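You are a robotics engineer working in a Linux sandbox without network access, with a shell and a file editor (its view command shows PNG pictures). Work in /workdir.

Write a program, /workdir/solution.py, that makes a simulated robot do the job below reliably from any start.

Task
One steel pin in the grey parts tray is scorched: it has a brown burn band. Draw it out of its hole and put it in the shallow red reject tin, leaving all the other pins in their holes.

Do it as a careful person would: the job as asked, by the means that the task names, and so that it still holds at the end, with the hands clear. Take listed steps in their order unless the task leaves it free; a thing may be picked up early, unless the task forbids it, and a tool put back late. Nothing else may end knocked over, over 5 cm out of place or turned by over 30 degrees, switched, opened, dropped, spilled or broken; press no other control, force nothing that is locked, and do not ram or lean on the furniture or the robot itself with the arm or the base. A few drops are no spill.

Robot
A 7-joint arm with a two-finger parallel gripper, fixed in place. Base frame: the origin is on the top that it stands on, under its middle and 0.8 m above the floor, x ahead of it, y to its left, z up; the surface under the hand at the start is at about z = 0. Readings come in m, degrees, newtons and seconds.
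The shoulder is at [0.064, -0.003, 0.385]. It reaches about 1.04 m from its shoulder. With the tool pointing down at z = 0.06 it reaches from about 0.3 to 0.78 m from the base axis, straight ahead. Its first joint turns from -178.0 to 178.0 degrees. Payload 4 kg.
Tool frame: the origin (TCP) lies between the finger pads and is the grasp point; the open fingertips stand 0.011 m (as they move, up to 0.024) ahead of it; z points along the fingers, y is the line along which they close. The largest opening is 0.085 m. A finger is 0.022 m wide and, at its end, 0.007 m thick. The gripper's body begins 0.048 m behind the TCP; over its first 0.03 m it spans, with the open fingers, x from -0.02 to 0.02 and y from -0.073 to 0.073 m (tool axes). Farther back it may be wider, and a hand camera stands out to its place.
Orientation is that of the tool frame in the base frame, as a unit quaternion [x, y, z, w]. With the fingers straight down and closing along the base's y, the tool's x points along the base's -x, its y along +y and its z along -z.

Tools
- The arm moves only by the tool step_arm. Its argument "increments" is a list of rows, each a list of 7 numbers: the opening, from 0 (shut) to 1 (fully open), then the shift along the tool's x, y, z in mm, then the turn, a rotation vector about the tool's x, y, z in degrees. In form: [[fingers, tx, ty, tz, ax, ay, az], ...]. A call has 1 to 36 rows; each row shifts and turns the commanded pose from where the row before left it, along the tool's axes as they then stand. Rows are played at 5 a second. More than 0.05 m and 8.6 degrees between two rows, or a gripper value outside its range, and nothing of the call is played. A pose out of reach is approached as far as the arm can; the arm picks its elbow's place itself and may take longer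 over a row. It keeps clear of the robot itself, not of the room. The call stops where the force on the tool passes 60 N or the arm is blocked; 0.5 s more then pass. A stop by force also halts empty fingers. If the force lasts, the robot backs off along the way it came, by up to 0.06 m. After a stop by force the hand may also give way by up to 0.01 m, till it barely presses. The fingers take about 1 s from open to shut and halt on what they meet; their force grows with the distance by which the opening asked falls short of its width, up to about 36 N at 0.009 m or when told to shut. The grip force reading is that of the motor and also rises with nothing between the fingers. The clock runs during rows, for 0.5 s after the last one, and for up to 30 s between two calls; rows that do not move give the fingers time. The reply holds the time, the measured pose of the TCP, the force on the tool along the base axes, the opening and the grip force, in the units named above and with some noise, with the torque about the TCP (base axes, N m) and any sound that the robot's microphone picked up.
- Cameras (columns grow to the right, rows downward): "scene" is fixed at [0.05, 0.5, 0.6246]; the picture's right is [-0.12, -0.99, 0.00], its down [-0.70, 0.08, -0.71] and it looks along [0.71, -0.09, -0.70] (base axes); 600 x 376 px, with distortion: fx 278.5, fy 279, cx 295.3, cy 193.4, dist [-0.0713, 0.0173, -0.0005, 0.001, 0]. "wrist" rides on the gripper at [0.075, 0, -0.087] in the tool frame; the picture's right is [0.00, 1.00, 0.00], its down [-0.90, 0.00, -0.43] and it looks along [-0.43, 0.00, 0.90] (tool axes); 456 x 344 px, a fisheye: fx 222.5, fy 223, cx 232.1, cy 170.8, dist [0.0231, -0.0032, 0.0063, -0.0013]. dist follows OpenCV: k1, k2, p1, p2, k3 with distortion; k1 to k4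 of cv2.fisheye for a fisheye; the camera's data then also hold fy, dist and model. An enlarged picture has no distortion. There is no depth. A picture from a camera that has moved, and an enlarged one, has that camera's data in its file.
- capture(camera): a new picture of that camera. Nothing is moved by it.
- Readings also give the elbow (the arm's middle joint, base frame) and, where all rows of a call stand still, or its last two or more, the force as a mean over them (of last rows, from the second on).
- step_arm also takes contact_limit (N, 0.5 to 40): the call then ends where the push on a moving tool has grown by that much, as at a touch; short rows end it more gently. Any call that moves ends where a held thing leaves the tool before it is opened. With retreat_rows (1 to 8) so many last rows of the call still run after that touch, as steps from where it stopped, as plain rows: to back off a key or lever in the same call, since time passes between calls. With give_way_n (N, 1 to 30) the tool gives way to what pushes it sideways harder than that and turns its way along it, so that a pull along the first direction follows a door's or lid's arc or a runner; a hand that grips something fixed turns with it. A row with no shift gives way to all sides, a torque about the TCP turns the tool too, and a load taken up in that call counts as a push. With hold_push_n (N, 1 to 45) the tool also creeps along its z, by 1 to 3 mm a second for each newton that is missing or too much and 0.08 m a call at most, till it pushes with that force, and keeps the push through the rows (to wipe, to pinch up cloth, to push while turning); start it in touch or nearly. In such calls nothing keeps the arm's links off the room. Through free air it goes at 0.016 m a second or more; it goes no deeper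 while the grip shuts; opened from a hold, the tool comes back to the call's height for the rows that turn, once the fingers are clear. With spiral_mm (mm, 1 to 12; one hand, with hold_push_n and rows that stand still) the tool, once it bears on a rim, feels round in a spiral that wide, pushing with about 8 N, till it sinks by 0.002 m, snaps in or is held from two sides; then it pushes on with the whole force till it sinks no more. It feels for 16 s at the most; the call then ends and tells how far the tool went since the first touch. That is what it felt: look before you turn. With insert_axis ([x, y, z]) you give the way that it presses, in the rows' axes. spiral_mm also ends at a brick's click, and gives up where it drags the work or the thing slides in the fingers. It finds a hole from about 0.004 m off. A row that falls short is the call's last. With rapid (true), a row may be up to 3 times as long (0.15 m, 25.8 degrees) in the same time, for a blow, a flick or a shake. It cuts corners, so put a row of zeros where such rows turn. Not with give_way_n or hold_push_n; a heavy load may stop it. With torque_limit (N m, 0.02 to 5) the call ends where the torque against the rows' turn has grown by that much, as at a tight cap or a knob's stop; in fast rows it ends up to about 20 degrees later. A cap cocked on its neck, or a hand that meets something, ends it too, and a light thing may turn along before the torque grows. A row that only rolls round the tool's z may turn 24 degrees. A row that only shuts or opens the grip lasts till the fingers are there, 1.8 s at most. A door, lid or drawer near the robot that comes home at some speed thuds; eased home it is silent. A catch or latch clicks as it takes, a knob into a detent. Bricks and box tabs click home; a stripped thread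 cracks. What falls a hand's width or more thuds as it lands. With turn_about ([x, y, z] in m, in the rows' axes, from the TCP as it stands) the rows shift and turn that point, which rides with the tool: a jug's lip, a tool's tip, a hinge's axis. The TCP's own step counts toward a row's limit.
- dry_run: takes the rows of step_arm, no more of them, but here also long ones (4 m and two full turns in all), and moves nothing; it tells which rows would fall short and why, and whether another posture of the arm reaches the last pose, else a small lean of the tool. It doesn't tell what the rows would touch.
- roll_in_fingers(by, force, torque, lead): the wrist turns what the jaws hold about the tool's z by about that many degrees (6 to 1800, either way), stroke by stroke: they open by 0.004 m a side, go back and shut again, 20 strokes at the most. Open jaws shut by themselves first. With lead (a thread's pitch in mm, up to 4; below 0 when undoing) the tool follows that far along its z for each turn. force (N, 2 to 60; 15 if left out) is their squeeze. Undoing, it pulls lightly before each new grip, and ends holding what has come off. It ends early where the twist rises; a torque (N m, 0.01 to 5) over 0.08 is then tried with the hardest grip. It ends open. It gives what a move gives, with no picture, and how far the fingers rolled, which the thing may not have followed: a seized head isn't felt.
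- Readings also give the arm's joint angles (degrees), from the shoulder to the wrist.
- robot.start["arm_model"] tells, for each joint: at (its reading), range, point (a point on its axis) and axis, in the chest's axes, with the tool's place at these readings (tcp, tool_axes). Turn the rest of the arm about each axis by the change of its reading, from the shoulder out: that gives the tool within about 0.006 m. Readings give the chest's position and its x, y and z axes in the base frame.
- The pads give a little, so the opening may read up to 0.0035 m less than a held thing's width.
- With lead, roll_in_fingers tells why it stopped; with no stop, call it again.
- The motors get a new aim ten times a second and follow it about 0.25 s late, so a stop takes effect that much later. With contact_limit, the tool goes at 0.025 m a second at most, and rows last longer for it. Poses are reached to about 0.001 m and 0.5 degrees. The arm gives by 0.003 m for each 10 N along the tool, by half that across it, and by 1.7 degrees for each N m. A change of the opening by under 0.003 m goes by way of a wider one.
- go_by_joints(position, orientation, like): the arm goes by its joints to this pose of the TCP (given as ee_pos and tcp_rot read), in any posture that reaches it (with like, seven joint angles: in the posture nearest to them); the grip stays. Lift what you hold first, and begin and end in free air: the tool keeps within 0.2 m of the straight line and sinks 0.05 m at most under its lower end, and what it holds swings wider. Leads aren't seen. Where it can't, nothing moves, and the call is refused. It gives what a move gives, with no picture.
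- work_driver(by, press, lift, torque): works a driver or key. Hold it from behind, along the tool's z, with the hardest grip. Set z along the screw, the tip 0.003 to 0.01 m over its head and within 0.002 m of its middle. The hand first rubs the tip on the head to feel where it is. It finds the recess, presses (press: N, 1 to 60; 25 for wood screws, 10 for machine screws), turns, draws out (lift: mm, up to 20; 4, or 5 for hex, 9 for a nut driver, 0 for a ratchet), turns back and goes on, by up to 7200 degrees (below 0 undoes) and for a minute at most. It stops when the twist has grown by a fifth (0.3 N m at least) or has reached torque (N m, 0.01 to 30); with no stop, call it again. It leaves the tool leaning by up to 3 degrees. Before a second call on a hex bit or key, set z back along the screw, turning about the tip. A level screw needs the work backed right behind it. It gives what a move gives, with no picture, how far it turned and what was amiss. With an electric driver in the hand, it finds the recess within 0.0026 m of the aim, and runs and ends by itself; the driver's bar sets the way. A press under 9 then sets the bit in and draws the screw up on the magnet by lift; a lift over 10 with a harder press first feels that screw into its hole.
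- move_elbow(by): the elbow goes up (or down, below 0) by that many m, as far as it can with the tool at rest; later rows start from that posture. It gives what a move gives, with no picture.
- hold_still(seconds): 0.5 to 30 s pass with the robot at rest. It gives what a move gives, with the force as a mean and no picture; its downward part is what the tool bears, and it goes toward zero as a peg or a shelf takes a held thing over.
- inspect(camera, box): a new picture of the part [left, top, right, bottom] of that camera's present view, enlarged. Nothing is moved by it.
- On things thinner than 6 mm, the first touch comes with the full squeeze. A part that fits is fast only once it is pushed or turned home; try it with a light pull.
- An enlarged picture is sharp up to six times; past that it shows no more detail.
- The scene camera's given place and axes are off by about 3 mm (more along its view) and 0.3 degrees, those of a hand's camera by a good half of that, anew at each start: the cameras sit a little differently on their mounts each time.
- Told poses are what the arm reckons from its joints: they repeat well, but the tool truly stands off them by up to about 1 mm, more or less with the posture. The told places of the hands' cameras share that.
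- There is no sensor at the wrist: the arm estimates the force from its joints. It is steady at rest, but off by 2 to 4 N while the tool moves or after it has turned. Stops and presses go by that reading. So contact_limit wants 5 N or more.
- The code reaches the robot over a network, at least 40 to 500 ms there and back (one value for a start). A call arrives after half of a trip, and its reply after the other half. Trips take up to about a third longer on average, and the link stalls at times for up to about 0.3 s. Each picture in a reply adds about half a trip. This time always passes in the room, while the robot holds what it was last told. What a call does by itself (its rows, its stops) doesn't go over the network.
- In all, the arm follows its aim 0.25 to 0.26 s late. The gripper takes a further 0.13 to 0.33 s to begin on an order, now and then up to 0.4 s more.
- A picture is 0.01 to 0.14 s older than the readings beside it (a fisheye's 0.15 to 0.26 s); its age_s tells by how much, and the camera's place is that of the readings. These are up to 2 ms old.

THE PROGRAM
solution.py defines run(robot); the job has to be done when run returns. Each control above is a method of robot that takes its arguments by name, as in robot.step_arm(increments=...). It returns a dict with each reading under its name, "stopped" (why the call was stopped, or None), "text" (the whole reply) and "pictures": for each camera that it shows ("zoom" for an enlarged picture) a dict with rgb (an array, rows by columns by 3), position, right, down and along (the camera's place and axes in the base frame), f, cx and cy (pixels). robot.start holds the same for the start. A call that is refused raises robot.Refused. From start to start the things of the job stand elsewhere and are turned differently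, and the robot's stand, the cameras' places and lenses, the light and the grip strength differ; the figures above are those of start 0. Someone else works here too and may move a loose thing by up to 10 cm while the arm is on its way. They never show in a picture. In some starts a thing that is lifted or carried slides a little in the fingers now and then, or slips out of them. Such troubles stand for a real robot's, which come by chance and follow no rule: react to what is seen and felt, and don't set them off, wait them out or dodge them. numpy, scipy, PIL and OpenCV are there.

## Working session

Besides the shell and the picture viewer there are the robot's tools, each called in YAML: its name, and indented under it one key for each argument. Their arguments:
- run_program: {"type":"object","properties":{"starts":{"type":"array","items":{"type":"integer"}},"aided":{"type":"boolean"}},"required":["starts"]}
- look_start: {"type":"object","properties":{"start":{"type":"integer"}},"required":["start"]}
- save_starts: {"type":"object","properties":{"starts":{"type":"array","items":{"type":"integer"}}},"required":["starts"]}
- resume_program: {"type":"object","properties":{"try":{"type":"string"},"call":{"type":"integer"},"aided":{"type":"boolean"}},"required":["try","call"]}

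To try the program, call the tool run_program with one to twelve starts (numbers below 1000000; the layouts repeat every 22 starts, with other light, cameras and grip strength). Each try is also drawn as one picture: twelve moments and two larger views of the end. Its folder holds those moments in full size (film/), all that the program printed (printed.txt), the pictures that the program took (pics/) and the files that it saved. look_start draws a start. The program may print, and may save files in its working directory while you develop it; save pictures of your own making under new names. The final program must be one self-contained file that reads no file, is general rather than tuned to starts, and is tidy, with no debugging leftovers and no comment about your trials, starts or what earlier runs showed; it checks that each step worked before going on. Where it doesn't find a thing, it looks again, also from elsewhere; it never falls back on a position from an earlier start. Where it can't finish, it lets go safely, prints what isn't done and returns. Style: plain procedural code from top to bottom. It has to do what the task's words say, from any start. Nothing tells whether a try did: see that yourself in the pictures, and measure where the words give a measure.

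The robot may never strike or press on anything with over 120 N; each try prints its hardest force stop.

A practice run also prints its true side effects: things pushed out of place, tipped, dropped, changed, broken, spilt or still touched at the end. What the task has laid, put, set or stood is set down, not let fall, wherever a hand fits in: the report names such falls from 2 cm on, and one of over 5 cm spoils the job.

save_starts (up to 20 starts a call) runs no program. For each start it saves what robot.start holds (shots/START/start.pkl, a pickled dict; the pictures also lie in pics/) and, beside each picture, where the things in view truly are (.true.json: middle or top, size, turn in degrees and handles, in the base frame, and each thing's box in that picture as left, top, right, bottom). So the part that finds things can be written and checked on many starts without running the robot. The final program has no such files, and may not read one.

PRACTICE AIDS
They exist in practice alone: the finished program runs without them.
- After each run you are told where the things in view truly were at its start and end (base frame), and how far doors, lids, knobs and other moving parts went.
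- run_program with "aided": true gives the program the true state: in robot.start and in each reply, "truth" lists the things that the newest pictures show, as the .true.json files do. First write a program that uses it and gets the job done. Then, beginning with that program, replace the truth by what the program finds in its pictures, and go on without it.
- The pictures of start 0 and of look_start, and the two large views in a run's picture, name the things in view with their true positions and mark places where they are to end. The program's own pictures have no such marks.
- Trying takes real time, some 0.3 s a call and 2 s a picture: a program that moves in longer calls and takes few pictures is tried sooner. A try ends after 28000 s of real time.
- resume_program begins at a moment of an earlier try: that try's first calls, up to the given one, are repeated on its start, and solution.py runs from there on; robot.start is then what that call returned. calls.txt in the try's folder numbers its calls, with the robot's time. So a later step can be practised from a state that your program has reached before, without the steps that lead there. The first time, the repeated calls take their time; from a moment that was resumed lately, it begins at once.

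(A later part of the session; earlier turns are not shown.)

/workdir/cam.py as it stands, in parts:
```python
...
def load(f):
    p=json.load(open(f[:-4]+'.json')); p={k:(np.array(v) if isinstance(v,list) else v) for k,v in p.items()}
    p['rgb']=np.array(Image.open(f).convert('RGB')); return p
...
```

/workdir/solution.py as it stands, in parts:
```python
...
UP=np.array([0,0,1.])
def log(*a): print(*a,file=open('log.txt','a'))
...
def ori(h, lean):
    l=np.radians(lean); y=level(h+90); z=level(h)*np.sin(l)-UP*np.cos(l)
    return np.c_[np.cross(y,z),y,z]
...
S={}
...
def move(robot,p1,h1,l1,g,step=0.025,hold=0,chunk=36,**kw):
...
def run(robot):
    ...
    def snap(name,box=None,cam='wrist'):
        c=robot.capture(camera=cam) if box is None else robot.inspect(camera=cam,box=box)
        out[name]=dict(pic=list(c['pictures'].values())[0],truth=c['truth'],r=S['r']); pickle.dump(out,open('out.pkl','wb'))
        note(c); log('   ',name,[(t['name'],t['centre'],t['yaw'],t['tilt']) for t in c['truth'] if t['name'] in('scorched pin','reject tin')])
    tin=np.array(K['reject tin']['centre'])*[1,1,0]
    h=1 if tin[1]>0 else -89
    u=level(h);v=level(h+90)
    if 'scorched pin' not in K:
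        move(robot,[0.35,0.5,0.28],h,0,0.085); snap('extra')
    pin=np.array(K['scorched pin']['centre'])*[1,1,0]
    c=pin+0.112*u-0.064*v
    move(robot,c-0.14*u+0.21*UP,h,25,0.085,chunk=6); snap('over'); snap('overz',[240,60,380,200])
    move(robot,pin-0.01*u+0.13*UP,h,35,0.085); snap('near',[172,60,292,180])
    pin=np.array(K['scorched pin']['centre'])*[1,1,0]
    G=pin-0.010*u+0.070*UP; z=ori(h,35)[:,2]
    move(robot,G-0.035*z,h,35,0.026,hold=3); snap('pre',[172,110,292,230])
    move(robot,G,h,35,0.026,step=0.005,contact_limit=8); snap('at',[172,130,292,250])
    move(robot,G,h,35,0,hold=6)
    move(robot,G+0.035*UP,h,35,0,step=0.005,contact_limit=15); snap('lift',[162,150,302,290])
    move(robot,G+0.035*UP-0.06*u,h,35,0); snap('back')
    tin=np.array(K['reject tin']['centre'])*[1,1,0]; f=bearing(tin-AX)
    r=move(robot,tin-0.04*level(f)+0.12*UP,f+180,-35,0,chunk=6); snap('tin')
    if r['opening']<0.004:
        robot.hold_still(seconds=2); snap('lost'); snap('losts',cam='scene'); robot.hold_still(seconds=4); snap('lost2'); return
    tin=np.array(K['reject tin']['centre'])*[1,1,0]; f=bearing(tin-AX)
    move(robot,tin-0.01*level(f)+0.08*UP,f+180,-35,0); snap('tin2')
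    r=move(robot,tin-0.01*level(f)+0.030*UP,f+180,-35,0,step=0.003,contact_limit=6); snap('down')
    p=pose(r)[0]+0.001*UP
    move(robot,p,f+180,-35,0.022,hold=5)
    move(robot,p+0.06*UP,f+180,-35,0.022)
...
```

run_program:
  starts: [3,5,19,20,14,7]
  aided: true

```text
start 3: the program ran to its end; ended at 44 s after 32 calls; force stops 0; side effects: none; picture: runs/005_start3/film.png
truly, at the start (base frame, m): scorched pin middle [0.614, -0.551, 0.056], turned -33.0 degrees; reject tin middle [0.58, -0.296, 0.018], turned 88.0 degrees; broken pin stub middle [0.592, -0.259, 0.01], turned 79.0 degrees; broken pin stub middle [0.574, -0.282, 0.01], turned 94.0 degrees; broken pin stub middle [0.587, -0.315, 0.01], turned 68.0 degrees; broken pin stub middle [0.569, -0.334, 0.01], turned 102.0 degrees; pin rack middle [0.315, -0.28, 0.013], turned -90.0 degrees; steel pin middle [0.646, -0.55, 0.056], turned -43.0 degrees; steel pin middle [0.678, -0.55, 0.056], turned -53.0 degrees; steel pin middle [0.614, -0.571, 0.056], turned 4.0 degrees; steel pin middle [0.646, -0.571, 0.056], turned -6.0 degrees; steel pin middle [0.678, -0.57, 0.056], turned -16.0 degrees; steel pin middle [0.615, -0.592, 0.056], turned 41.0 degrees; steel pin middle [0.646, -0.591, 0.056], turned 31.0 degrees; steel pin middle [0.678, -0.59, 0.056], turned 21.0 degrees; steel pin middle [0.615, -0.612, 0.056], turned 78.0 degrees
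truly, at the end (base frame, m): scorched pin middle [0.579, -0.294, 0.01], turned -118.0 degrees; reject tin middle [0.58, -0.296, 0.018], turned 88.0 degrees; broken pin stub middle [0.574, -0.271, 0.01], turned 99.0 degrees; broken pin stub middle [0.592, -0.259, 0.01], turned 79.0 degrees; broken pin stub middle [0.587, -0.315, 0.01], turned 68.0 degrees; broken pin stub middle [0.569, -0.334, 0.01], turned 102.0 degrees; pin rack middle [0.315, -0.28, 0.013], turned -90.0 degrees; steel pin middle [0.646, -0.55, 0.056], turned -43.0 degrees; steel pin middle [0.614, -0.571, 0.056], turned 4.0 degrees; steel pin middle [0.678, -0.55, 0.056], turned -53.0 degrees; steel pin middle [0.646, -0.571, 0.056], turned -6.0 degrees; steel pin middle [0.678, -0.57, 0.056], turned -16.0 degrees; steel pin middle [0.615, -0.592, 0.056], turned 41.0 degrees; steel pin middle [0.646, -0.591, 0.056], turned 31.0 degrees; steel pin middle [0.678, -0.59, 0.056], turned 21.0 degrees; steel pin middle [0.615, -0.612, 0.056], turned 78.0 degrees

start 5: the program ran to its end; ended at 40 s after 32 calls; force stops 0; side effects: none; picture: runs/005_start5/film.png
truly, at the start (base frame, m): scorched pin middle [0.614, -0.551, 0.056], turned -33.0 degrees; reject tin middle [0.477, -0.208, 0.018], turned 66.0 degrees; pin rack middle [0.315, -0.28, 0.013], turned -90.0 degrees; broken pin stub middle [0.452, -0.239, 0.01], turned 80.0 degrees
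truly, at the end (base frame, m): scorched pin middle [0.473, -0.206, 0.01], turned -116.0 degrees; reject tin middle [0.477, -0.208, 0.018], turned 66.0 degrees; broken pin stub middle [0.481, -0.184, 0.01], turned 70.0 degrees; broken pin stub middle [0.452, -0.239, 0.01], turned 80.0 degrees; broken pin stub middle [0.477, -0.228, 0.01], turned 46.0 degrees; broken pin stub middle [0.502, -0.178, 0.01], turned 57.0 degrees; pin rack middle [0.315, -0.28, 0.013], turned -90.0 degrees; steel pin middle [0.646, -0.55, 0.056], turned -43.0 degrees; steel pin middle [0.614, -0.571, 0.056], turned 4.0 degrees; steel pin middle [0.678, -0.55, 0.056], turned -53.0 degrees; steel pin middle [0.646, -0.571, 0.056], turned -6.0 degrees; steel pin middle [0.615, -0.591, 0.056], turned 41.0 degrees

start 19: the program ran to its end; ended at 35 s after 31 calls; force stops 0; side effects: none; picture: runs/005_start19/film.png
truly, at the start (base frame, m): scorched pin middle [0.614, -0.551, 0.056], turned -33.0 degrees; reject tin middle [0.614, -0.315, 0.018], turned -146.0 degrees; cell lamp switch middle [0.128, 0.155, 0.27], turned to 35.0 degrees (shut -35.0, open 35.0)
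truly, at the end (base frame, m): scorched pin middle [0.612, -0.315, 0.01], turned -120.0 degrees; reject tin middle [0.614, -0.315, 0.018], turned -146.0 degrees; broken pin stub middle [0.577, -0.327, 0.01], turned -155.0 degrees; broken pin stub middle [0.625, -0.299, 0.01], turned -166.0 degrees; broken pin stub middle [0.6, -0.335, 0.01], turned -130.0 degrees; broken pin stub middle [0.651, -0.302, 0.01], turned -132.0 degrees; steel pin middle [0.646, -0.55, 0.056], turned -43.0 degrees; steel pin middle [0.678, -0.55, 0.056], turned -53.0 degrees; pin rack middle [0.315, -0.28, 0.013], turned -90.0 degrees; steel pin middle [0.614, -0.571, 0.056], turned 4.0 degrees; steel pin middle [0.646, -0.571, 0.056], turned -6.0 degrees; steel pin middle [0.678, -0.57, 0.056], turned -16.0 degrees; steel pin middle [0.615, -0.592, 0.056], turned 41.0 degrees; steel pin middle [0.646, -0.591, 0.056], turned 31.0 degrees; steel pin middle [0.678, -0.59, 0.056], turned 21.0 degrees; steel pin middle [0.615, -0.612, 0.056], turned 78.0 degrees
truly, parts that move: cell lamp switch turns from -35 (shut) to 35 (open) degrees: 35 at the start, 35 to 35 on the way, 35 at the end

start 20: the program ran to its end; ended at 43 s after 32 calls; force stops 0; side effects: none; picture: runs/005_start20/film.png
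truly, at the start (base frame, m): scorched pin middle [0.614, -0.551, 0.056], turned -33.0 degrees; reject tin middle [0.529, -0.21, 0.018], turned 103.0 degrees; pin rack middle [0.315, -0.28, 0.013], turned -90.0 degrees; parts tray middle [0.552, -0.669, 0.02], turned -89.0 degrees; steel pin middle [0.614, -0.571, 0.056], turned 4.0 degrees; steel pin middle [0.615, -0.592, 0.056], turned 41.0 degrees; steel pin middle [0.615, -0.612, 0.056], turned 78.0 degrees; steel pin middle [0.615, -0.632, 0.056], turned 115.0 degrees; broken pin stub middle [0.528, -0.25, 0.01], turned 117.0 degrees; steel pin middle [0.646, -0.55, 0.056], turned -43.0 degrees; steel pin middle [0.616, -0.652, 0.056], turned 152.0 degrees; steel pin middle [0.646, -0.571, 0.056], turned -6.0 degrees; steel pin middle [0.646, -0.591, 0.056], turned 31.0 degrees; steel pin middle [0.616, -0.673, 0.056], turned -171.0 degrees; steel pin middle [0.647, -0.611, 0.056], turned 68.0 degrees
truly, at the end (base frame, m): scorched pin middle [0.527, -0.221, 0.01], turned 77.0 degrees; reject tin middle [0.529, -0.21, 0.018], turned 103.0 degrees; broken pin stub middle [0.519, -0.197, 0.01], turned 110.0 degrees; broken pin stub middle [0.531, -0.171, 0.01], turned 94.0 degrees; broken pin stub middle [0.538, -0.236, 0.01], turned 80.0 degrees; broken pin stub middle [0.528, -0.25, 0.01], turned 117.0 degrees; pin rack middle [0.315, -0.28, 0.013], turned -90.0 degrees; steel pin middle [0.646, -0.55, 0.056], turned -43.0 degrees; steel pin middle [0.614, -0.571, 0.056], turned 4.0 degrees; steel pin middle [0.678, -0.55, 0.056], turned -53.0 degrees; steel pin middle [0.646, -0.571, 0.056], turned -6.0 degrees; steel pin middle [0.615, -0.592, 0.056], turned 41.0 degrees; steel pin middle [0.678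, -0.57, 0.056], turned -16.0 degrees; steel pin middle [0.646, -0.591, 0.056], turned 31.0 degrees; steel pin middle [0.615, -0.612, 0.056], turned 78.0 degrees; steel pin middle [0.678, -0.59, 0.056], turned 21.0 degrees

start 14: the program ran to its end; ended at 40 s after 29 calls; force stops 0; side effects: none; picture: runs/005_start14/film.png
truly, at the start (base frame, m): scorched pin middle [0.501, 0.614, 0.056], turned 57.0 degrees; reject tin middle [0.245, 0.5, 0.018], turned -142.0 degrees; pin rack middle [0.23, 0.315, 0.013], turned 0.0 degrees
truly, at the end (base frame, m): scorched pin middle [0.245, 0.503, 0.02], turned -20.0 degrees; reject tin middle [0.245, 0.5, 0.018], turned -142.0 degrees; broken pin stub middle [0.238, 0.486, 0.01], turned -136.0 degrees; broken pin stub middle [0.209, 0.485, 0.01], turned -151.0 degrees; broken pin stub middle [0.256, 0.518, 0.01], turned -160.0 degrees; broken pin stub middle [0.281, 0.516, 0.01], turned -128.0 degrees; pin rack middle [0.23, 0.315, 0.013], turned 0.0 degrees; steel pin middle [0.5, 0.646, 0.056], turned 48.0 degrees; steel pin middle [0.521, 0.614, 0.056], turned 94.0 degrees; steel pin middle [0.521, 0.646, 0.056], turned 84.0 degrees; steel pin middle [0.5, 0.678, 0.056], turned 37.0 degrees; steel pin middle [0.541, 0.615, 0.056], turned 131.0 degrees; steel pin middle [0.541, 0.647, 0.056], turned 121.0 degrees; steel pin middle [0.52, 0.678, 0.056], turned 74.0 degrees; steel pin middle [0.562, 0.615, 0.056], turned 168.0 degrees; steel pin middle [0.54, 0.678, 0.056], turned 111.0 degrees

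start 7: the program ran to its end; ended at 32 s after 28 calls; force stops 0; side effects: none; picture: runs/005_start7/film.png
truly, at the start (base frame, m): scorched pin middle [0.451, 0.614, 0.056], turned 57.0 degrees; reject tin middle [0.13, 0.584, 0.018], turned -115.0 degrees; pin rack middle [0.18, 0.315, 0.013], turned 0.0 degrees; broken pin stub middle [0.13, 0.568, 0.01], turned -109.0 degrees; broken pin stub middle [0.104, 0.555, 0.01], turned -124.0 degrees; broken pin stub middle [0.131, 0.604, 0.01], turned -135.0 degrees; broken pin stub middle [0.155, 0.615, 0.01], turned -101.0 degrees; steel pin middle [0.471, 0.614, 0.056], turned 94.0 degrees; steel pin middle [0.45, 0.646, 0.056], turned 47.0 degrees; steel pin middle [0.491, 0.615, 0.056], turned 131.0 degrees; steel pin middle [0.471, 0.646, 0.056], turned 84.0 degrees; steel pin middle [0.45, 0.678, 0.056], turned 37.0 degrees; steel pin middle [0.512, 0.615, 0.056], turned 168.0 degrees; steel pin middle [0.491, 0.647, 0.056], turned 121.0 degrees; steel pin middle [0.47, 0.678, 0.056], turned 74.0 degrees; steel pin middle [0.532, 0.615, 0.056], turned -155.0 degrees
truly, at the end (base frame, m): scorched pin middle [0.132, 0.587, 0.015], turned -11.0 degrees; reject tin middle [0.13, 0.584, 0.018], turned -115.0 degrees; broken pin stub middle [0.13, 0.567, 0.01], turned -108.0 degrees; broken pin stub middle [0.104, 0.555, 0.01], turned -124.0 degrees; broken pin stub middle [0.111, 0.585, 0.01], turned 46.0 degrees; broken pin stub middle [0.155, 0.615, 0.01], turned -101.0 degrees; pin rack middle [0.18, 0.315, 0.013], turned 0.0 degrees; steel pin middle [0.45, 0.646, 0.056], turned 49.0 degrees; steel pin middle [0.45, 0.678, 0.056], turned 37.0 degrees; steel pin middle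 [0.471, 0.614, 0.056], turned 94.0 degrees; steel pin middle [0.471, 0.646, 0.056], turned 84.0 degrees; steel pin middle [0.47, 0.678, 0.056], turned 74.0 degrees; steel pin middle [0.491, 0.615, 0.056], turned 131.0 degrees; steel pin middle [0.491, 0.647, 0.056], turned 121.0 degrees; steel pin middle [0.49, 0.678, 0.056], turned 111.0 degrees; steel pin middle [0.512, 0.615, 0.056], turned 168.0 degrees
```

```bash
cd /workdir; for s in 3 5 19 20 14 7; do echo == $s; grep -o "j \[[^]]*\].*\[(.*" runs/005_start$s/log.txt | sed 's/F .*\[\] //' | tr -d ' ' | cut -c1-200;  grep "down" runs/005_start$s/log.txt | cut -c1-70; done; cut -c1-130 runs/005_start20/log.txt | grep ^move
cat > mo.py <<'E'
import sys,pickle
from PIL import Image,ImageDraw
nc=int(sys.argv[1]); ims=[]
for a in sys.argv[2:]:
    d,ks=a.split(':'); o=pickle.load(open(f'runs/{d}/out.pkl','rb'))
    for k in ks.split(','):
        if k not in o: continue
        im=Image.fromarray(o[k]['pic']['rgb']); ImageDraw.Draw(im).text((3,3),d+' '+k,fill=(0,255,0)); ims.append(im)
w=max(i.width for i in ims);h=max(i.height for i in ims)
M=Image.new('RGB',(w*nc,h*((len(ims)+nc-1)//nc)))
for i,im in enumerate(ims): M.paste(im,(i%nc*w,i//nc*h))
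M.save('pics/a.png')
E
python mo.py 4 005_start20:over,overz,near,pre,at,lift,tin,endz
```

```text
== 3
j[-4756-18604355107][(-15,24),(-23,14),(-30,5),(-37,-4),(-43,-13),(-47,-18)]
j[-2346912014-21-18][(-24,8),(-17,18),(-23,9)]
    down [('scorched pin', [0.58, -0.295, 0.02], -132.0, 71), ('reject
== 5
j[-5561-40606364100][(-68,-6),(-68,-16),(-66,-25),(-64,-32),(-59,-37),(-55,-40)]
j[-6472814523-47-28][(-23,8),(0,38),(-6,28)]
    down [('scorched pin', [0.477, -0.207, 0.026], -129.0, 70), ('reje
== 19
j[-4656-17604255108][(-32,-45),(-38,-34),(-42,-25),(-46,-18),(-46,-17)]
j[-2648511211-16-12][(-25,7),(-19,15),(-26,5)]
    down [('scorched pin', [0.615, -0.316, 0.02], -133.0, 70), ('rejec
== 20
j[-5259-32605661102][(-59,3),(-60,-8),(-60,-17),(-58,-24),(-56,-30),(-52,-32)]
j[-3473013629-39-36][(-32,-6),(-1,36),(-3,30)]
    down [('scorched pin', [0.544, -0.216, 0.034], -143.0, 32), ('reje
== 14
j[5157-2663516292][(12,-40),(35,-32),(51,-26)]
j[92483113330-38-39][(70,-3),(96,35),(92,31)]
    down [('scorched pin', [0.246, 0.503, 0.031], -32.0, 73), ('reject
== 7
j[70507702351102][(68,0),(70,7)]
j[7846-7121-10-2213][(92,21),(88,9),(78,-7)]
    down [('scorched pin', [0.13, 0.588, 0.028], -20.0, 70), ('reject 
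move 11.5 [ 0.55  -0.524  0.21 ] err [ 0.9 -0.6  0.9] 0.2 None j [-52  59 -32  60  56  61 102] F [0.5, -1.4, 1.5] 0.0851 0.0 [] [(
move 14.3 [ 0.614 -0.541  0.13 ] err [-0.6  0.8 -0.7] 0.4 None j [-43  70 -25  52  67  55  90] F [-0.4, -4.0, 0.8] 0.0851 0.0 [] 
move 16.5 [ 0.613 -0.521  0.099] err [-0.2 -0.2  0.2] 0.3 None j [-41  72 -22  56  69  53  84] F [-0.3, -3.5, 1.2] 0.0262 0.0 [] 
move 19.2 [ 0.614 -0.541  0.07 ] err [-1.  -0.1 -1. ] 0.5 None j [-42  76 -22  51  68  51  87] F [-0.5, 0.8, 1.1] 0.0262 0.1 [] 
move 21.8 [ 0.614 -0.541  0.07 ] err [ 0.7 -0.3  0.6] 0.4 None j [-41  76 -22  51  68  52  86] F [-1.4, 0.7, 1.3] 0.0115 21.7 [] 
move 24.0 [ 0.614 -0.541  0.105] err [ 0.1 -0.3  0.4] 0.4 None j [-42  72 -24  52  68  54  88] F [-0.5, 0.1, -2.4] 0.0048 19.7 [] 
move 25.8 [ 0.613 -0.481  0.105] err [-0.4 -0.4 -0. ] 0.3 None j [-38  68 -22  63  70  53  78] F [1.9, 0.3, -0.6] 0.0048 19.8 [] 
move 32.1 [ 0.492 -0.194  0.12 ] err [-0.6 -0.2  0.4] 0.5 None j [ -3  47  30 136  29 -39 -36] F [3.0, -0.4, -0.7] 0.0048 19.6 [] 
move 33.8 [ 0.52  -0.206  0.08 ] err [ 0.9  0.3 -0.2] 0.4 None j [ -4  55  28 130  26 -41 -36] F [3.6, 0.5, -2.6] 0.0048 19.2 [] 
move 36.3 [ 0.52  -0.206  0.03 ] err [ 1.4 -0.3 38.7] 0.6 stopped in row 6: the force on the tool changed by as much as was asked;
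move 38.6 [ 0.521 -0.206  0.07 ] err [-0.8  0.8  0. ] 0.3 None j [ -3  56  28 129  25 -41 -36] F [2.1, 0.8, -0.1] 0.0221 0.2 [] 
move 40.1 [ 0.521 -0.206  0.13 ] err [ 0.  -0.8  0.2] 0.2 None j [ -5  45  27 130  31 -32 -37] F [1.7, 0.5, 0.3] 0.0221 0.1 [] 
move 41.8 [ 0.492 -0.194  0.12 ] err [-0.1  0.3 -0.3] 0.3 None j [ -2  47  30 136  28 -39 -35] F [1.6, 1.5, 0.4] 0.0848 0.0 [] 
```

View /workdir/pics/a.png

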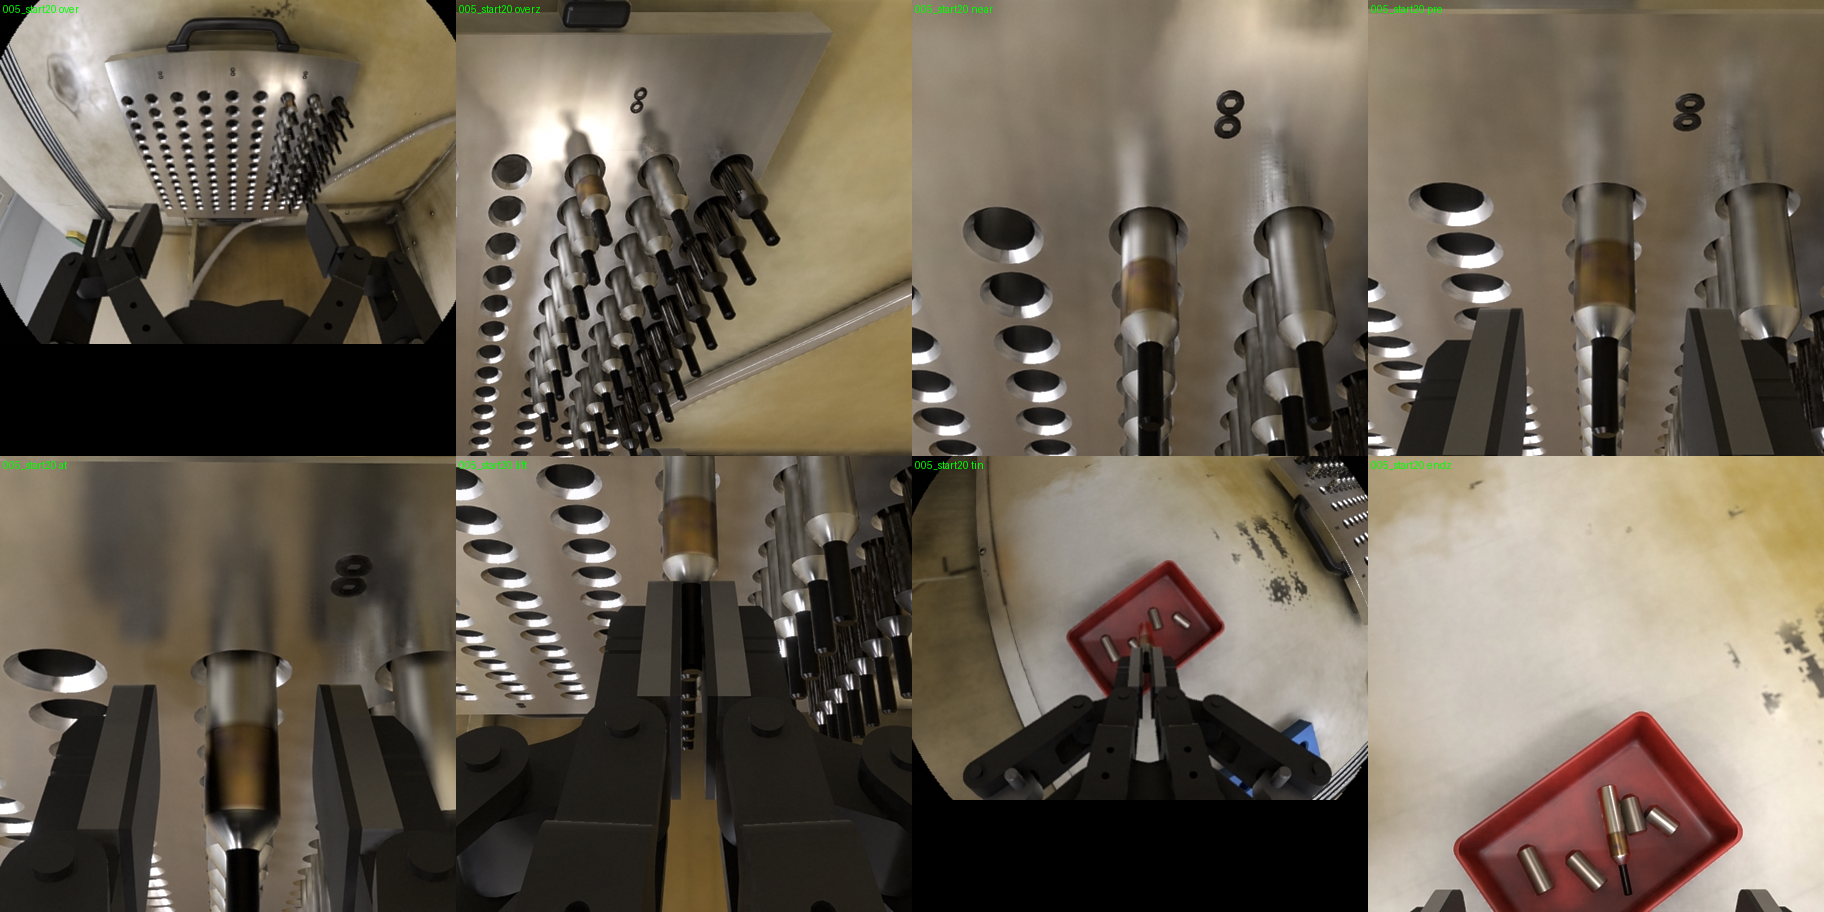

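```bash
cd /workdir; for s in 20 5 ; do grep -v ^move runs/005_start$s/log.txt | cut -c1-66 | sed -n 5,10p; done
sed -i 's/f=bearing(tin-AX)/f=bearing(tin-AX)+55/' solution.py
sed -i 's/tin-0.04\*level(f)+0.12\*UP/tin-0.075*level(f)+0.13*UP/' solution.py
```

```text
    at [('scorched pin', [0.614, -0.551, 0.056], -33.0, 0), ('reje
    lift [('scorched pin', [0.614, -0.55, 0.066], -34.0, 0), ('rej
    back [('scorched pin', [0.613, -0.504, 0.069], -27.0, 36), ('r
    tin [('scorched pin', [0.514, -0.203, 0.086], -144.0, 30), ('r
    tin2 [('scorched pin', [0.543, -0.216, 0.045], -144.0, 30), ('
    down [('scorched pin', [0.544, -0.216, 0.034], -143.0, 32), ('
    at [('scorched pin', [0.614, -0.551, 0.056], -33.0, 0), ('reje
    lift [('scorched pin', [0.615, -0.552, 0.091], -32.0, 0), ('re
    back [('scorched pin', [0.612, -0.491, 0.09], -32.0, 1), ('rej
    tin [('scorched pin', [0.45, -0.194, 0.105], -130.0, 70), ('re
    tin2 [('scorched pin', [0.477, -0.207, 0.065], -129.0, 70), ('
    down [('scorched pin', [0.477, -0.207, 0.026], -129.0, 70), ('
```

run_program:
  starts: [20,21,16,15,6,13]
  aided: true

```text
start 20: the program ran to its end; ended at 43 s after 31 calls; force stops 0; side effects: none; picture: runs/006_start20/film.png
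truly, at the start (base frame, m): scorched pin middle [0.614, -0.551, 0.056], turned -33.0 degrees; reject tin middle [0.529, -0.21, 0.018], turned 103.0 degrees; pin rack middle [0.315, -0.28, 0.013], turned -90.0 degrees; parts tray middle [0.552, -0.669, 0.02], turned -89.0 degrees; steel pin middle [0.614, -0.571, 0.056], turned 4.0 degrees; steel pin middle [0.615, -0.592, 0.056], turned 41.0 degrees; steel pin middle [0.615, -0.612, 0.056], turned 78.0 degrees; steel pin middle [0.615, -0.632, 0.056], turned 115.0 degrees; broken pin stub middle [0.528, -0.25, 0.01], turned 117.0 degrees; steel pin middle [0.646, -0.55, 0.056], turned -43.0 degrees; steel pin middle [0.616, -0.652, 0.056], turned 152.0 degrees; steel pin middle [0.646, -0.571, 0.056], turned -6.0 degrees; steel pin middle [0.646, -0.591, 0.056], turned 31.0 degrees; steel pin middle [0.616, -0.673, 0.056], turned -171.0 degrees; steel pin middle [0.647, -0.611, 0.056], turned 68.0 degrees
truly, at the end (base frame, m): scorched pin middle [0.527, -0.211, 0.01], turned -59.0 degrees; reject tin middle [0.529, -0.21, 0.018], turned 103.0 degrees; broken pin stub middle [0.528, -0.25, 0.01], turned 117.0 degrees; broken pin stub middle [0.519, -0.198, 0.01], turned 109.0 degrees; broken pin stub middle [0.541, -0.226, 0.01], turned 83.0 degrees; broken pin stub middle [0.531, -0.171, 0.01], turned 94.0 degrees; pin rack middle [0.315, -0.28, 0.013], turned -90.0 degrees; steel pin middle [0.646, -0.55, 0.056], turned -42.0 degrees; steel pin middle [0.614, -0.571, 0.056], turned 4.0 degrees; steel pin middle [0.678, -0.55, 0.056], turned -53.0 degrees; steel pin middle [0.646, -0.571, 0.056], turned -6.0 degrees; steel pin middle [0.615, -0.592, 0.056], turned 41.0 degrees; steel pin middle [0.678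, -0.57, 0.056], turned -16.0 degrees; steel pin middle [0.646, -0.591, 0.056], turned 31.0 degrees; steel pin middle [0.615, -0.612, 0.056], turned 78.0 degrees; steel pin middle [0.678, -0.59, 0.056], turned 21.0 degrees

start 21: the program ran to its end; ended at 35 s after 29 calls; force stops 0; side effects: none; picture: runs/006_start21/film.png
truly, at the start (base frame, m): reject tin middle [0.176, 0.588, 0.018], turned -133.0 degrees; broken pin stub middle [0.142, 0.568, 0.01], turned -142.0 degrees; broken pin stub middle [0.171, 0.573, 0.01], turned -127.0 degrees; broken pin stub middle [0.183, 0.607, 0.01], turned -153.0 degrees; broken pin stub middle [0.21, 0.609, 0.01], turned -119.0 degrees; pin rack middle [0.23, 0.315, 0.013], turned 0.0 degrees; cell lamp switch middle [-0.205, 0.128, 0.27], turned to 35.0 degrees (shut -35.0, open 35.0); reset button middle [-0.205, 0.133, 0.375], slid to -0.0 (shut 0.0, open 0.004)
truly, at the end (base frame, m): scorched pin middle [0.177, 0.587, 0.01], turned 44.0 degrees; reject tin middle [0.176, 0.588, 0.018], turned -133.0 degrees; broken pin stub middle [0.169, 0.569, 0.01], turned -127.0 degrees; broken pin stub middle [0.21, 0.609, 0.01], turned -119.0 degrees; broken pin stub middle [0.183, 0.607, 0.01], turned -153.0 degrees; broken pin stub middle [0.142, 0.568, 0.01], turned -142.0 degrees; pin rack middle [0.23, 0.315, 0.013], turned 0.0 degrees; steel pin middle [0.5, 0.646, 0.056], turned 47.0 degrees; steel pin middle [0.521, 0.614, 0.056], turned 94.0 degrees; steel pin middle [0.5, 0.678, 0.056], turned 37.0 degrees; steel pin middle [0.521, 0.646, 0.056], turned 84.0 degrees; steel pin middle [0.541, 0.615, 0.056], turned 131.0 degrees; steel pin middle [0.52, 0.678, 0.056], turned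 74.0 degrees; steel pin middle [0.541, 0.647, 0.056], turned 121.0 degrees; steel pin middle [0.562, 0.615, 0.056], turned 168.0 degrees; steel pin middle [0.54, 0.678, 0.056], turned 111.0 degrees
truly, parts that move: cell lamp switch turns from -35 (shut) to 35 (open) degrees: 35 at the start, 35 to 35 on the way, 35 at the end; reset button slides from 0 (shut) to 4 (open) mm: -0 at the start, -0 to -0 on the way, -0 at the end

start 16: the program ran to its end; ended at 32 s after 28 calls; force stops 0; side effects: none; picture: runs/006_start16/film.png
truly, at the start (base frame, m): scorched pin middle [0.501, 0.614, 0.056], turned 57.0 degrees; reject tin middle [0.195, 0.692, 0.018], turned 90.0 degrees; pin rack middle [0.23, 0.315, 0.013], turned 0.0 degrees
truly, at the end (base frame, m): scorched pin middle [0.192, 0.705, 0.02], turned -5.0 degrees; reject tin middle [0.195, 0.692, 0.018], turned 90.0 degrees; broken pin stub middle [0.203, 0.674, 0.01], turned 71.0 degrees; broken pin stub middle [0.185, 0.653, 0.01], turned 104.0 degrees; broken pin stub middle [0.189, 0.699, 0.01], turned 97.0 degrees; broken pin stub middle [0.206, 0.73, 0.01], turned 81.0 degrees; steel pin middle [0.5, 0.646, 0.056], turned 47.0 degrees; steel pin middle [0.5, 0.678, 0.056], turned 37.0 degrees; steel pin middle [0.521, 0.646, 0.056], turned 84.0 degrees; steel pin middle [0.521, 0.614, 0.056], turned 94.0 degrees; steel pin middle [0.541, 0.647, 0.056], turned 121.0 degrees; steel pin middle [0.541, 0.615, 0.056], turned 131.0 degrees; steel pin middle [0.562, 0.615, 0.056], turned 168.0 degrees; steel pin middle [0.582, 0.615, 0.056], turned -155.0 degrees; pin rack middle [0.23, 0.315, 0.013], turned 0.0 degrees; parts tray middle [0.618, 0.553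, 0.02], turned 1.0 degrees

start 15: the program ran to its end; ended at 38 s after 31 calls; force stops 0; side effects: none; picture: runs/006_start15/film.png
truly, at the start (base frame, m): scorched pin middle [0.614, -0.551, 0.056], turned -33.0 degrees; reject tin middle [0.679, -0.313, 0.018], turned -146.0 degrees; broken pin stub middle [0.642, -0.325, 0.01], turned -155.0 degrees; pin rack middle [0.315, -0.28, 0.013], turned -90.0 degrees; broken pin stub middle [0.671, -0.327, 0.01], turned -140.0 degrees; broken pin stub middle [0.69, -0.297, 0.01], turned -166.0 degrees; broken pin stub middle [0.716, -0.3, 0.01], turned -132.0 degrees; steel pin middle [0.646, -0.55, 0.056], turned -43.0 degrees; steel pin middle [0.614, -0.571, 0.056], turned 4.0 degrees; steel pin middle [0.678, -0.55, 0.056], turned -53.0 degrees; steel pin middle [0.646, -0.571, 0.056], turned -6.0 degrees; steel pin middle [0.615, -0.592, 0.056], turned 41.0 degrees; steel pin middle [0.678, -0.57, 0.056], turned -16.0 degrees; steel pin middle [0.646, -0.591, 0.056], turned 31.0 degrees
truly, at the end (base frame, m): scorched pin middle [0.682, -0.313, 0.02], turned -59.0 degrees; reject tin middle [0.679, -0.313, 0.018], turned -146.0 degrees; broken pin stub middle [0.642, -0.325, 0.01], turned -155.0 degrees; broken pin stub middle [0.672, -0.326, 0.01], turned -140.0 degrees; broken pin stub middle [0.691, -0.296, 0.01], turned -166.0 degrees; broken pin stub middle [0.716, -0.3, 0.01], turned -132.0 degrees; steel pin middle [0.646, -0.55, 0.056], turned -43.0 degrees; steel pin middle [0.678, -0.55, 0.056], turned -53.0 degrees; steel pin middle [0.614, -0.571, 0.056], turned 4.0 degrees; steel pin middle [0.646, -0.571, 0.056], turned -6.0 degrees; steel pin middle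 [0.678, -0.57, 0.056], turned -16.0 degrees; steel pin middle [0.615, -0.592, 0.056], turned 41.0 degrees; steel pin middle [0.646, -0.591, 0.056], turned 31.0 degrees; steel pin middle [0.678, -0.59, 0.056], turned 21.0 degrees; steel pin middle [0.615, -0.612, 0.056], turned 78.0 degrees; steel pin middle [0.647, -0.611, 0.056], turned 68.0 degrees

start 6: the program ran to its end; ended at 33 s after 28 calls; force stops 0; side effects: none; picture: runs/006_start6/film.png
truly, at the start (base frame, m): scorched pin middle [0.501, 0.614, 0.056], turned 57.0 degrees; reject tin middle [0.189, 0.601, 0.018], turned -10.0 degrees; pin rack middle [0.23, 0.315, 0.013], turned 0.0 degrees; broken pin stub middle [0.224, 0.584, 0.01], turned -19.0 degrees; broken pin stub middle [0.17, 0.597, 0.01], turned -30.0 degrees; broken pin stub middle [0.204, 0.605, 0.01], turned -4.0 degrees; broken pin stub middle [0.153, 0.617, 0.01], turned 4.0 degrees
truly, at the end (base frame, m): scorched pin middle [0.184, 0.593, 0.01], turned 3.0 degrees; reject tin middle [0.189, 0.601, 0.018], turned -10.0 degrees; broken pin stub middle [0.224, 0.584, 0.01], turned -19.0 degrees; broken pin stub middle [0.213, 0.605, 0.01], turned 176.0 degrees; broken pin stub middle [0.165, 0.596, 0.01], turned -29.0 degrees; broken pin stub middle [0.153, 0.617, 0.01], turned 4.0 degrees; pin rack middle [0.23, 0.315, 0.013], turned 0.0 degrees; steel pin middle [0.5, 0.646, 0.056], turned 47.0 degrees; steel pin middle [0.521, 0.614, 0.056], turned 94.0 degrees; steel pin middle [0.5, 0.678, 0.056], turned 37.0 degrees; steel pin middle [0.521, 0.646, 0.056], turned 84.0 degrees; steel pin middle [0.541, 0.615, 0.056], turned 131.0 degrees; steel pin middle [0.52, 0.678, 0.056],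 turned 74.0 degrees; steel pin middle [0.541, 0.647, 0.056], turned 121.0 degrees; steel pin middle [0.54, 0.678, 0.056], turned 111.0 degrees; steel pin middle [0.562, 0.615, 0.056], turned 168.0 degrees

start 13: the program ran to its end; ended at 27 s after 24 calls; force stops 0; side effects: none; picture: runs/006_start13/film.png
truly, at the start (base frame, m): scorched pin middle [0.451, 0.614, 0.056], turned 57.0 degrees; reject tin middle [0.13, 0.64, 0.018], turned -41.0 degrees; pin rack middle [0.18, 0.315, 0.013], turned 0.0 degrees; broken pin stub middle [0.151, 0.607, 0.01], turned -50.0 degrees; broken pin stub middle [0.145, 0.636, 0.01], turned -35.0 degrees; broken pin stub middle [0.111, 0.646, 0.01], turned -61.0 degrees; broken pin stub middle [0.107, 0.673, 0.01], turned -27.0 degrees
truly, at the end (base frame, m): scorched pin middle [0.451, 0.615, 0.056], turned 58.0 degrees; reject tin middle [0.13, 0.64, 0.018], turned -41.0 degrees; broken pin stub middle [0.151, 0.607, 0.01], turned -50.0 degrees; broken pin stub middle [0.145, 0.636, 0.01], turned -35.0 degrees; broken pin stub middle [0.111, 0.646, 0.01], turned -61.0 degrees; broken pin stub middle [0.107, 0.673, 0.01], turned -27.0 degrees; steel pin middle [0.45, 0.646, 0.056], turned 47.0 degrees; steel pin middle [0.45, 0.678, 0.056], turned 37.0 degrees; steel pin middle [0.471, 0.614, 0.056], turned 94.0 degrees; steel pin middle [0.471, 0.646, 0.056], turned 84.0 degrees; pin rack middle [0.18, 0.315, 0.013], turned 0.0 degrees; steel pin middle [0.47, 0.678, 0.056], turned 74.0 degrees; steel pin middle [0.491, 0.615, 0.056], turned 131.0 degrees; steel pin middle [0.491, 0.647, 0.056], turned 121.0 degrees; steel pin middle [0.49, 0.678, 0.056], turned 111.0 degrees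; steel pin middle [0.512, 0.615, 0.056], turned 168.0 degrees
```

```bash
cd /workdir; for s in 20 21 16 15 6 13; do echo == $s; grep -o "j \[[^]]*\].*\[(.*" runs/006_start$s/log.txt | sed 's/F .*\[\] //' | tr -d ' ' | cut -c1-200|tail -1;  grep " lift \| back \| down " runs/006_start$s/log.txt | sed "s/\[('scorched pin',//; s/), .*//" | tr -d '\n'; echo; done; grep ^move runs/006_start13/log.txt | sed -n 5,7p | cut -c1-400;  grep ^move runs/006_start20/log.txt | sed -n 5,7p | cut -c1-400
```

```text
== 20
j[-8864-56110362353][(-60,-35),(-88,-56)]
    lift  [0.614, -0.551, 0.092], -33.0, 0    back  [0.613, -0.49, 0.092], -33.0, 0    down  [0.53, -0.21, 0.027], -72.0, 70
== 21
j[3457-3495-142894][(59,-8),(34,-34)]
    lift  [0.501, 0.614, 0.089], 57.0, 1    back  [0.441, 0.614, 0.089], 57.0, 1    down  [0.176, 0.589, 0.025], 31.0, 70
== 16
j[4664-2771-164189][(62,-6),(46,-27)]
    lift  [0.5, 0.613, 0.089], 56.0, 0    back  [0.44, 0.612, 0.089], 57.0, 1    down  [0.194, 0.695, 0.028], 31.0, 71
== 15
j[-7070-4974183966][(-52,-29),(-70,-49)]
    lift  [0.613, -0.552, 0.092], -33.0, 0    back  [0.612, -0.491, 0.091], -33.0, 1    down  [0.679, -0.314, 0.028], -75.0, 70
== 6
j[3558-3292-162994][(59,-8),(35,-32)]
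    lift  [0.5, 0.613, 0.06], 56.0, 2    back  [0.456, 0.614, 0.069], 65.0, 41    down  [0.177, 0.614, 0.035], 13.0, 28
== 13
j[4460-3286-133290][(63,-9),(44,-32)]
    lift  [0.452, 0.614, 0.056], 56.0, 0    back  [0.451, 0.615, 0.056], 58.0, 0
move 12.8 [0.441 0.614 0.07 ] err [-0.5  0.6  1. ] 0.3 None j [78 72 16 58 27 43 88] F [1.2, 0.5, -1.5] 0.0115 22.0 [] 
move 14.8 [0.441 0.614 0.105] err [ 1.  -0.6 -0.6] 0.2 None j [78 68 15 58 27 46 90] F [0.5, -0.5, -1.0] 0.0048 19.1 [] 
move 16.1 [0.381 0.613 0.105] err [16.7  1.2 -1. ] 0.3 stopped in row 3: the held thing left the tool; the commanded pose is now the measured one j [82 67 15 63 28 46 86] F [0.5, 1.7, 1.1] 0.0 17.7 [] 
move 21.5 [ 0.614 -0.541  0.07 ] err [-0.  -0.2  0.2] 0.2 None j [-42  76 -23  52  70  51  86] F [-1.4, 1.3, 1.2] 0.0115 22.0 [] 
move 23.7 [ 0.614 -0.541  0.105] err [-0.2 -0.2 -0. ] 0.3 None j [-42  72 -24  52  68  53  88] F [-0.2, 0.3, -1.8] 0.0115 21.3 [] 
move 25.7 [ 0.613 -0.481  0.105] err [-0.5  0.8 -0.2] 0.2 None j [-39  68 -23  62  70  53  78] F [1.7, -0.2, -2.5] 0.0115 22.3 [] 
```

```bash
cd /workdir; for d in runs/00[56]*; do echo -n "$d "; grep ^move $d/log.txt | grep -m1 " 0.0115 " | grep -o "F .*"; done; cp solution.py aided1.py; python - <<'E'
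s=open('solution.py').read()
i=s.index("    move(robot,G+0.035*UP,h,35,0,step=0.005")
s=s[:i]+'''    for k in range(14):
        r=S['r']=robot.step_arm(increments=[[0,*(ori(h,35).T@UP*3),0,0,0]]); c=robot.capture(camera='wrist')
        log('step',r['ee_pos'],r['ft_force'],r['opening'],r['stopped'],[(t['centre'],t['tilt']) for t in c['truth'] if t['name']=='scorched pin'])
'''
s=s.replace("snap('overz',[240,60,380,200])","snap('overz',[100,60,240,200])")
open('solution.py','w').write(s)
E
```

```text
runs/005_start14 runs/005_start19 runs/005_start20 F [-1.4, 0.7, 1.3] 0.0115 21.7 [] 
runs/005_start3 F [-0.5, -1.4, 1.2] 0.0115 30.5 [] 
runs/005_start5 F [-0.7, 0.4, -0.5] 0.0115 23.0 [] 
runs/005_start7 runs/006_start13 F [1.2, 0.5, -1.5] 0.0115 22.0 [] 
runs/006_start15 runs/006_start16 runs/006_start20 F [-1.4, 1.3, 1.2] 0.0115 22.0 [] 
runs/006_start21 F [-0.5, 0.0, 0.9] 0.0115 21.7 [] 
runs/006_start6 F [-0.8, 0.8, 1.3] 0.0115 33.4 [] 
```

run_program:
  starts: [6,13]
  aided: true

```text
start 6: the program ran to its end; ended at 32 s after 40 calls; force stops 0; side effects: pin is still touched; picture: runs/007_start6/film.png
truly, at the start (base frame, m): scorched pin middle [0.501, 0.614, 0.056], turned 57.0 degrees; reject tin middle [0.189, 0.601, 0.018], turned -10.0 degrees; pin rack middle [0.23, 0.315, 0.013], turned 0.0 degrees; broken pin stub middle [0.224, 0.584, 0.01], turned -19.0 degrees; broken pin stub middle [0.17, 0.597, 0.01], turned -30.0 degrees; broken pin stub middle [0.204, 0.605, 0.01], turned -4.0 degrees; broken pin stub middle [0.153, 0.617, 0.01], turned 4.0 degrees
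truly, at the end (base frame, m): scorched pin middle [0.5, 0.614, 0.098], turned 57.0 degrees; reject tin middle [0.189, 0.601, 0.018], turned -10.0 degrees; steel pin middle [0.521, 0.614, 0.056], turned 94.0 degrees; steel pin middle [0.5, 0.646, 0.056], turned 47.0 degrees; steel pin middle [0.521, 0.646, 0.056], turned 84.0 degrees; steel pin middle [0.541, 0.615, 0.056], turned 131.0 degrees; steel pin middle [0.541, 0.647, 0.056], turned 121.0 degrees; steel pin middle [0.5, 0.678, 0.056], turned 37.0 degrees; steel pin middle [0.52, 0.678, 0.056], turned 74.0 degrees; steel pin middle [0.562, 0.615, 0.056], turned 168.0 degrees; steel pin middle [0.561, 0.647, 0.056], turned 158.0 degrees; steel pin middle [0.54, 0.678, 0.056], turned 111.0 degrees; steel pin middle [0.582, 0.615, 0.056], turned -155.0 degrees; steel pin middle [0.561, 0.679, 0.056], turned 148.0 degrees; steel pin middle [0.581, 0.647, 0.056], turned -165.0 degrees; steel pin middle [0.581, 0.679, 0.056], turned -175.0 degrees

start 13: the program ran to its end; ended at 25 s after 40 calls; force stops 0; side effects: pin is still touched; picture: runs/007_start13/film.png
truly, at the start (base frame, m): scorched pin middle [0.451, 0.614, 0.056], turned 57.0 degrees; reject tin middle [0.13, 0.64, 0.018], turned -41.0 degrees; pin rack middle [0.18, 0.315, 0.013], turned 0.0 degrees; broken pin stub middle [0.151, 0.607, 0.01], turned -50.0 degrees; broken pin stub middle [0.145, 0.636, 0.01], turned -35.0 degrees; broken pin stub middle [0.111, 0.646, 0.01], turned -61.0 degrees; broken pin stub middle [0.107, 0.673, 0.01], turned -27.0 degrees
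truly, at the end (base frame, m): scorched pin middle [0.451, 0.614, 0.098], turned 57.0 degrees; reject tin middle [0.13, 0.64, 0.018], turned -41.0 degrees; steel pin middle [0.471, 0.614, 0.056], turned 94.0 degrees; steel pin middle [0.45, 0.646, 0.056], turned 48.0 degrees; steel pin middle [0.471, 0.646, 0.056], turned 84.0 degrees; steel pin middle [0.491, 0.615, 0.056], turned 131.0 degrees; steel pin middle [0.491, 0.647, 0.056], turned 121.0 degrees; steel pin middle [0.45, 0.678, 0.056], turned 37.0 degrees; steel pin middle [0.47, 0.678, 0.056], turned 74.0 degrees; steel pin middle [0.512, 0.615, 0.056], turned 168.0 degrees; steel pin middle [0.511, 0.647, 0.056], turned 158.0 degrees; steel pin middle [0.49, 0.678, 0.056], turned 111.0 degrees; steel pin middle [0.532, 0.615, 0.056], turned -155.0 degrees; steel pin middle [0.511, 0.679, 0.056], turned 148.0 degrees; steel pin middle [0.531, 0.647, 0.056], turned -165.0 degrees; steel pin middle [0.531, 0.679, 0.056], turned -175.0 degrees
```

```bash
cd /workdir; grep -h ^step runs/007*/log.txt
```

```text
step [0.4408, 0.6133, 0.073] [0.2, -0.2, -3.6] 0.0115 None [([0.451, 0.614, 0.059], 0)]
step [0.4407, 0.6134, 0.0759] [0.8, 0.6, -4.3] 0.0115 None [([0.451, 0.614, 0.062], 1)]
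step [0.4408, 0.6136, 0.0791] [1.1, 1.0, -3.3] 0.0115 None [([0.451, 0.614, 0.065], 0)]
step [0.4406, 0.6137, 0.0816] [1.6, 2.3, -2.3] 0.0115 None [([0.451, 0.614, 0.068], 1)]
step [0.4409, 0.6135, 0.0851] [2.4, -0.2, -2.4] 0.0115 None [([0.451, 0.614, 0.071], 0)]
step [0.4409, 0.6136, 0.0878] [2.4, -0.6, -1.9] 0.0115 None [([0.451, 0.614, 0.074], 0)]
step [0.4408, 0.6139, 0.0906] [0.8, -2.1, -1.7] 0.0115 None [([0.451, 0.614, 0.077], 0)]
step [0.4405, 0.6139, 0.0941] [-0.5, -1.7, -0.9] 0.0115 None [([0.451, 0.614, 0.08], 0)]
step [0.4409, 0.6138, 0.0967] [0.1, -0.7, -2.9] 0.0115 None [([0.451, 0.614, 0.083], 0)]
step [0.4405, 0.6138, 0.0994] [0.1, -0.7, -1.5] 0.0115 None [([0.451, 0.614, 0.086], 0)]
step [0.4408, 0.6134, 0.1027] [-0.4, -0.5, -1.8] 0.0115 None [([0.451, 0.614, 0.089], 0)]
step [0.4408, 0.6136, 0.1064] [0.9, 0.2, -1.8] 0.0115 None [([0.451, 0.614, 0.092], 0)]
step [0.4408, 0.6137, 0.1091] [1.6, -0.3, -1.6] 0.0115 None [([0.451, 0.614, 0.095], 0)]
step [0.4409, 0.6135, 0.1123] [2.4, 2.4, -2.5] 0.0115 None [([0.451, 0.614, 0.098], 0)]
step [0.491, 0.6138, 0.073] [-0.4, 0.5, 0.6] 0.0115 None [([0.501, 0.614, 0.059], 0)]
step [0.491, 0.6141, 0.0765] [-0.1, 0.1, 1.2] 0.0115 None [([0.501, 0.615, 0.062], 0)]
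step [0.4913, 0.6139, 0.0799] [0.4, 0.0, 1.2] 0.0115 None [([0.501, 0.615, 0.065], 0)]
step [0.4915, 0.6139, 0.0824] [0.6, -0.8, 0.3] 0.0115 None [([0.501, 0.615, 0.068], 0)]
step [0.4911, 0.6138, 0.0851] [0.8, -0.7, 0.1] 0.0115 None [([0.501, 0.615, 0.071], 0)]
step [0.4914, 0.6136, 0.088] [-0.7, -0.4, -0.4] 0.0115 None [([0.501, 0.614, 0.074], 0)]
step [0.4911, 0.6135, 0.0919] [-0.5, 0.6, -0.6] 0.0115 None [([0.501, 0.614, 0.077], 0)]
step [0.4914, 0.6136, 0.0947] [0.9, 0.0, -0.3] 0.0115 None [([0.501, 0.614, 0.08], 0)]
step [0.4912, 0.6143, 0.098] [0.3, 1.5, 0.9] 0.0115 None [([0.501, 0.615, 0.083], 0)]
step [0.4913, 0.6141, 0.1004] [-1.2, 1.7, 0.7] 0.0115 None [([0.501, 0.615, 0.086], 0)]
step [0.4903, 0.6135, 0.1031] [-1.7, 1.4, 0.2] 0.0115 None [([0.5, 0.614, 0.089], 0)]
step [0.4904, 0.6135, 0.1067] [-1.3, 2.3, -0.3] 0.0115 None [([0.5, 0.614, 0.093], 0)]
step [0.4906, 0.6134, 0.11] [-0.6, 1.7, -0.5] 0.0115 None [([0.5, 0.614, 0.095], 0)]
step [0.4903, 0.6137, 0.1127] [-0.8, 0.9, 1.0] 0.0115 None [([0.5, 0.614, 0.098], 0)]
```

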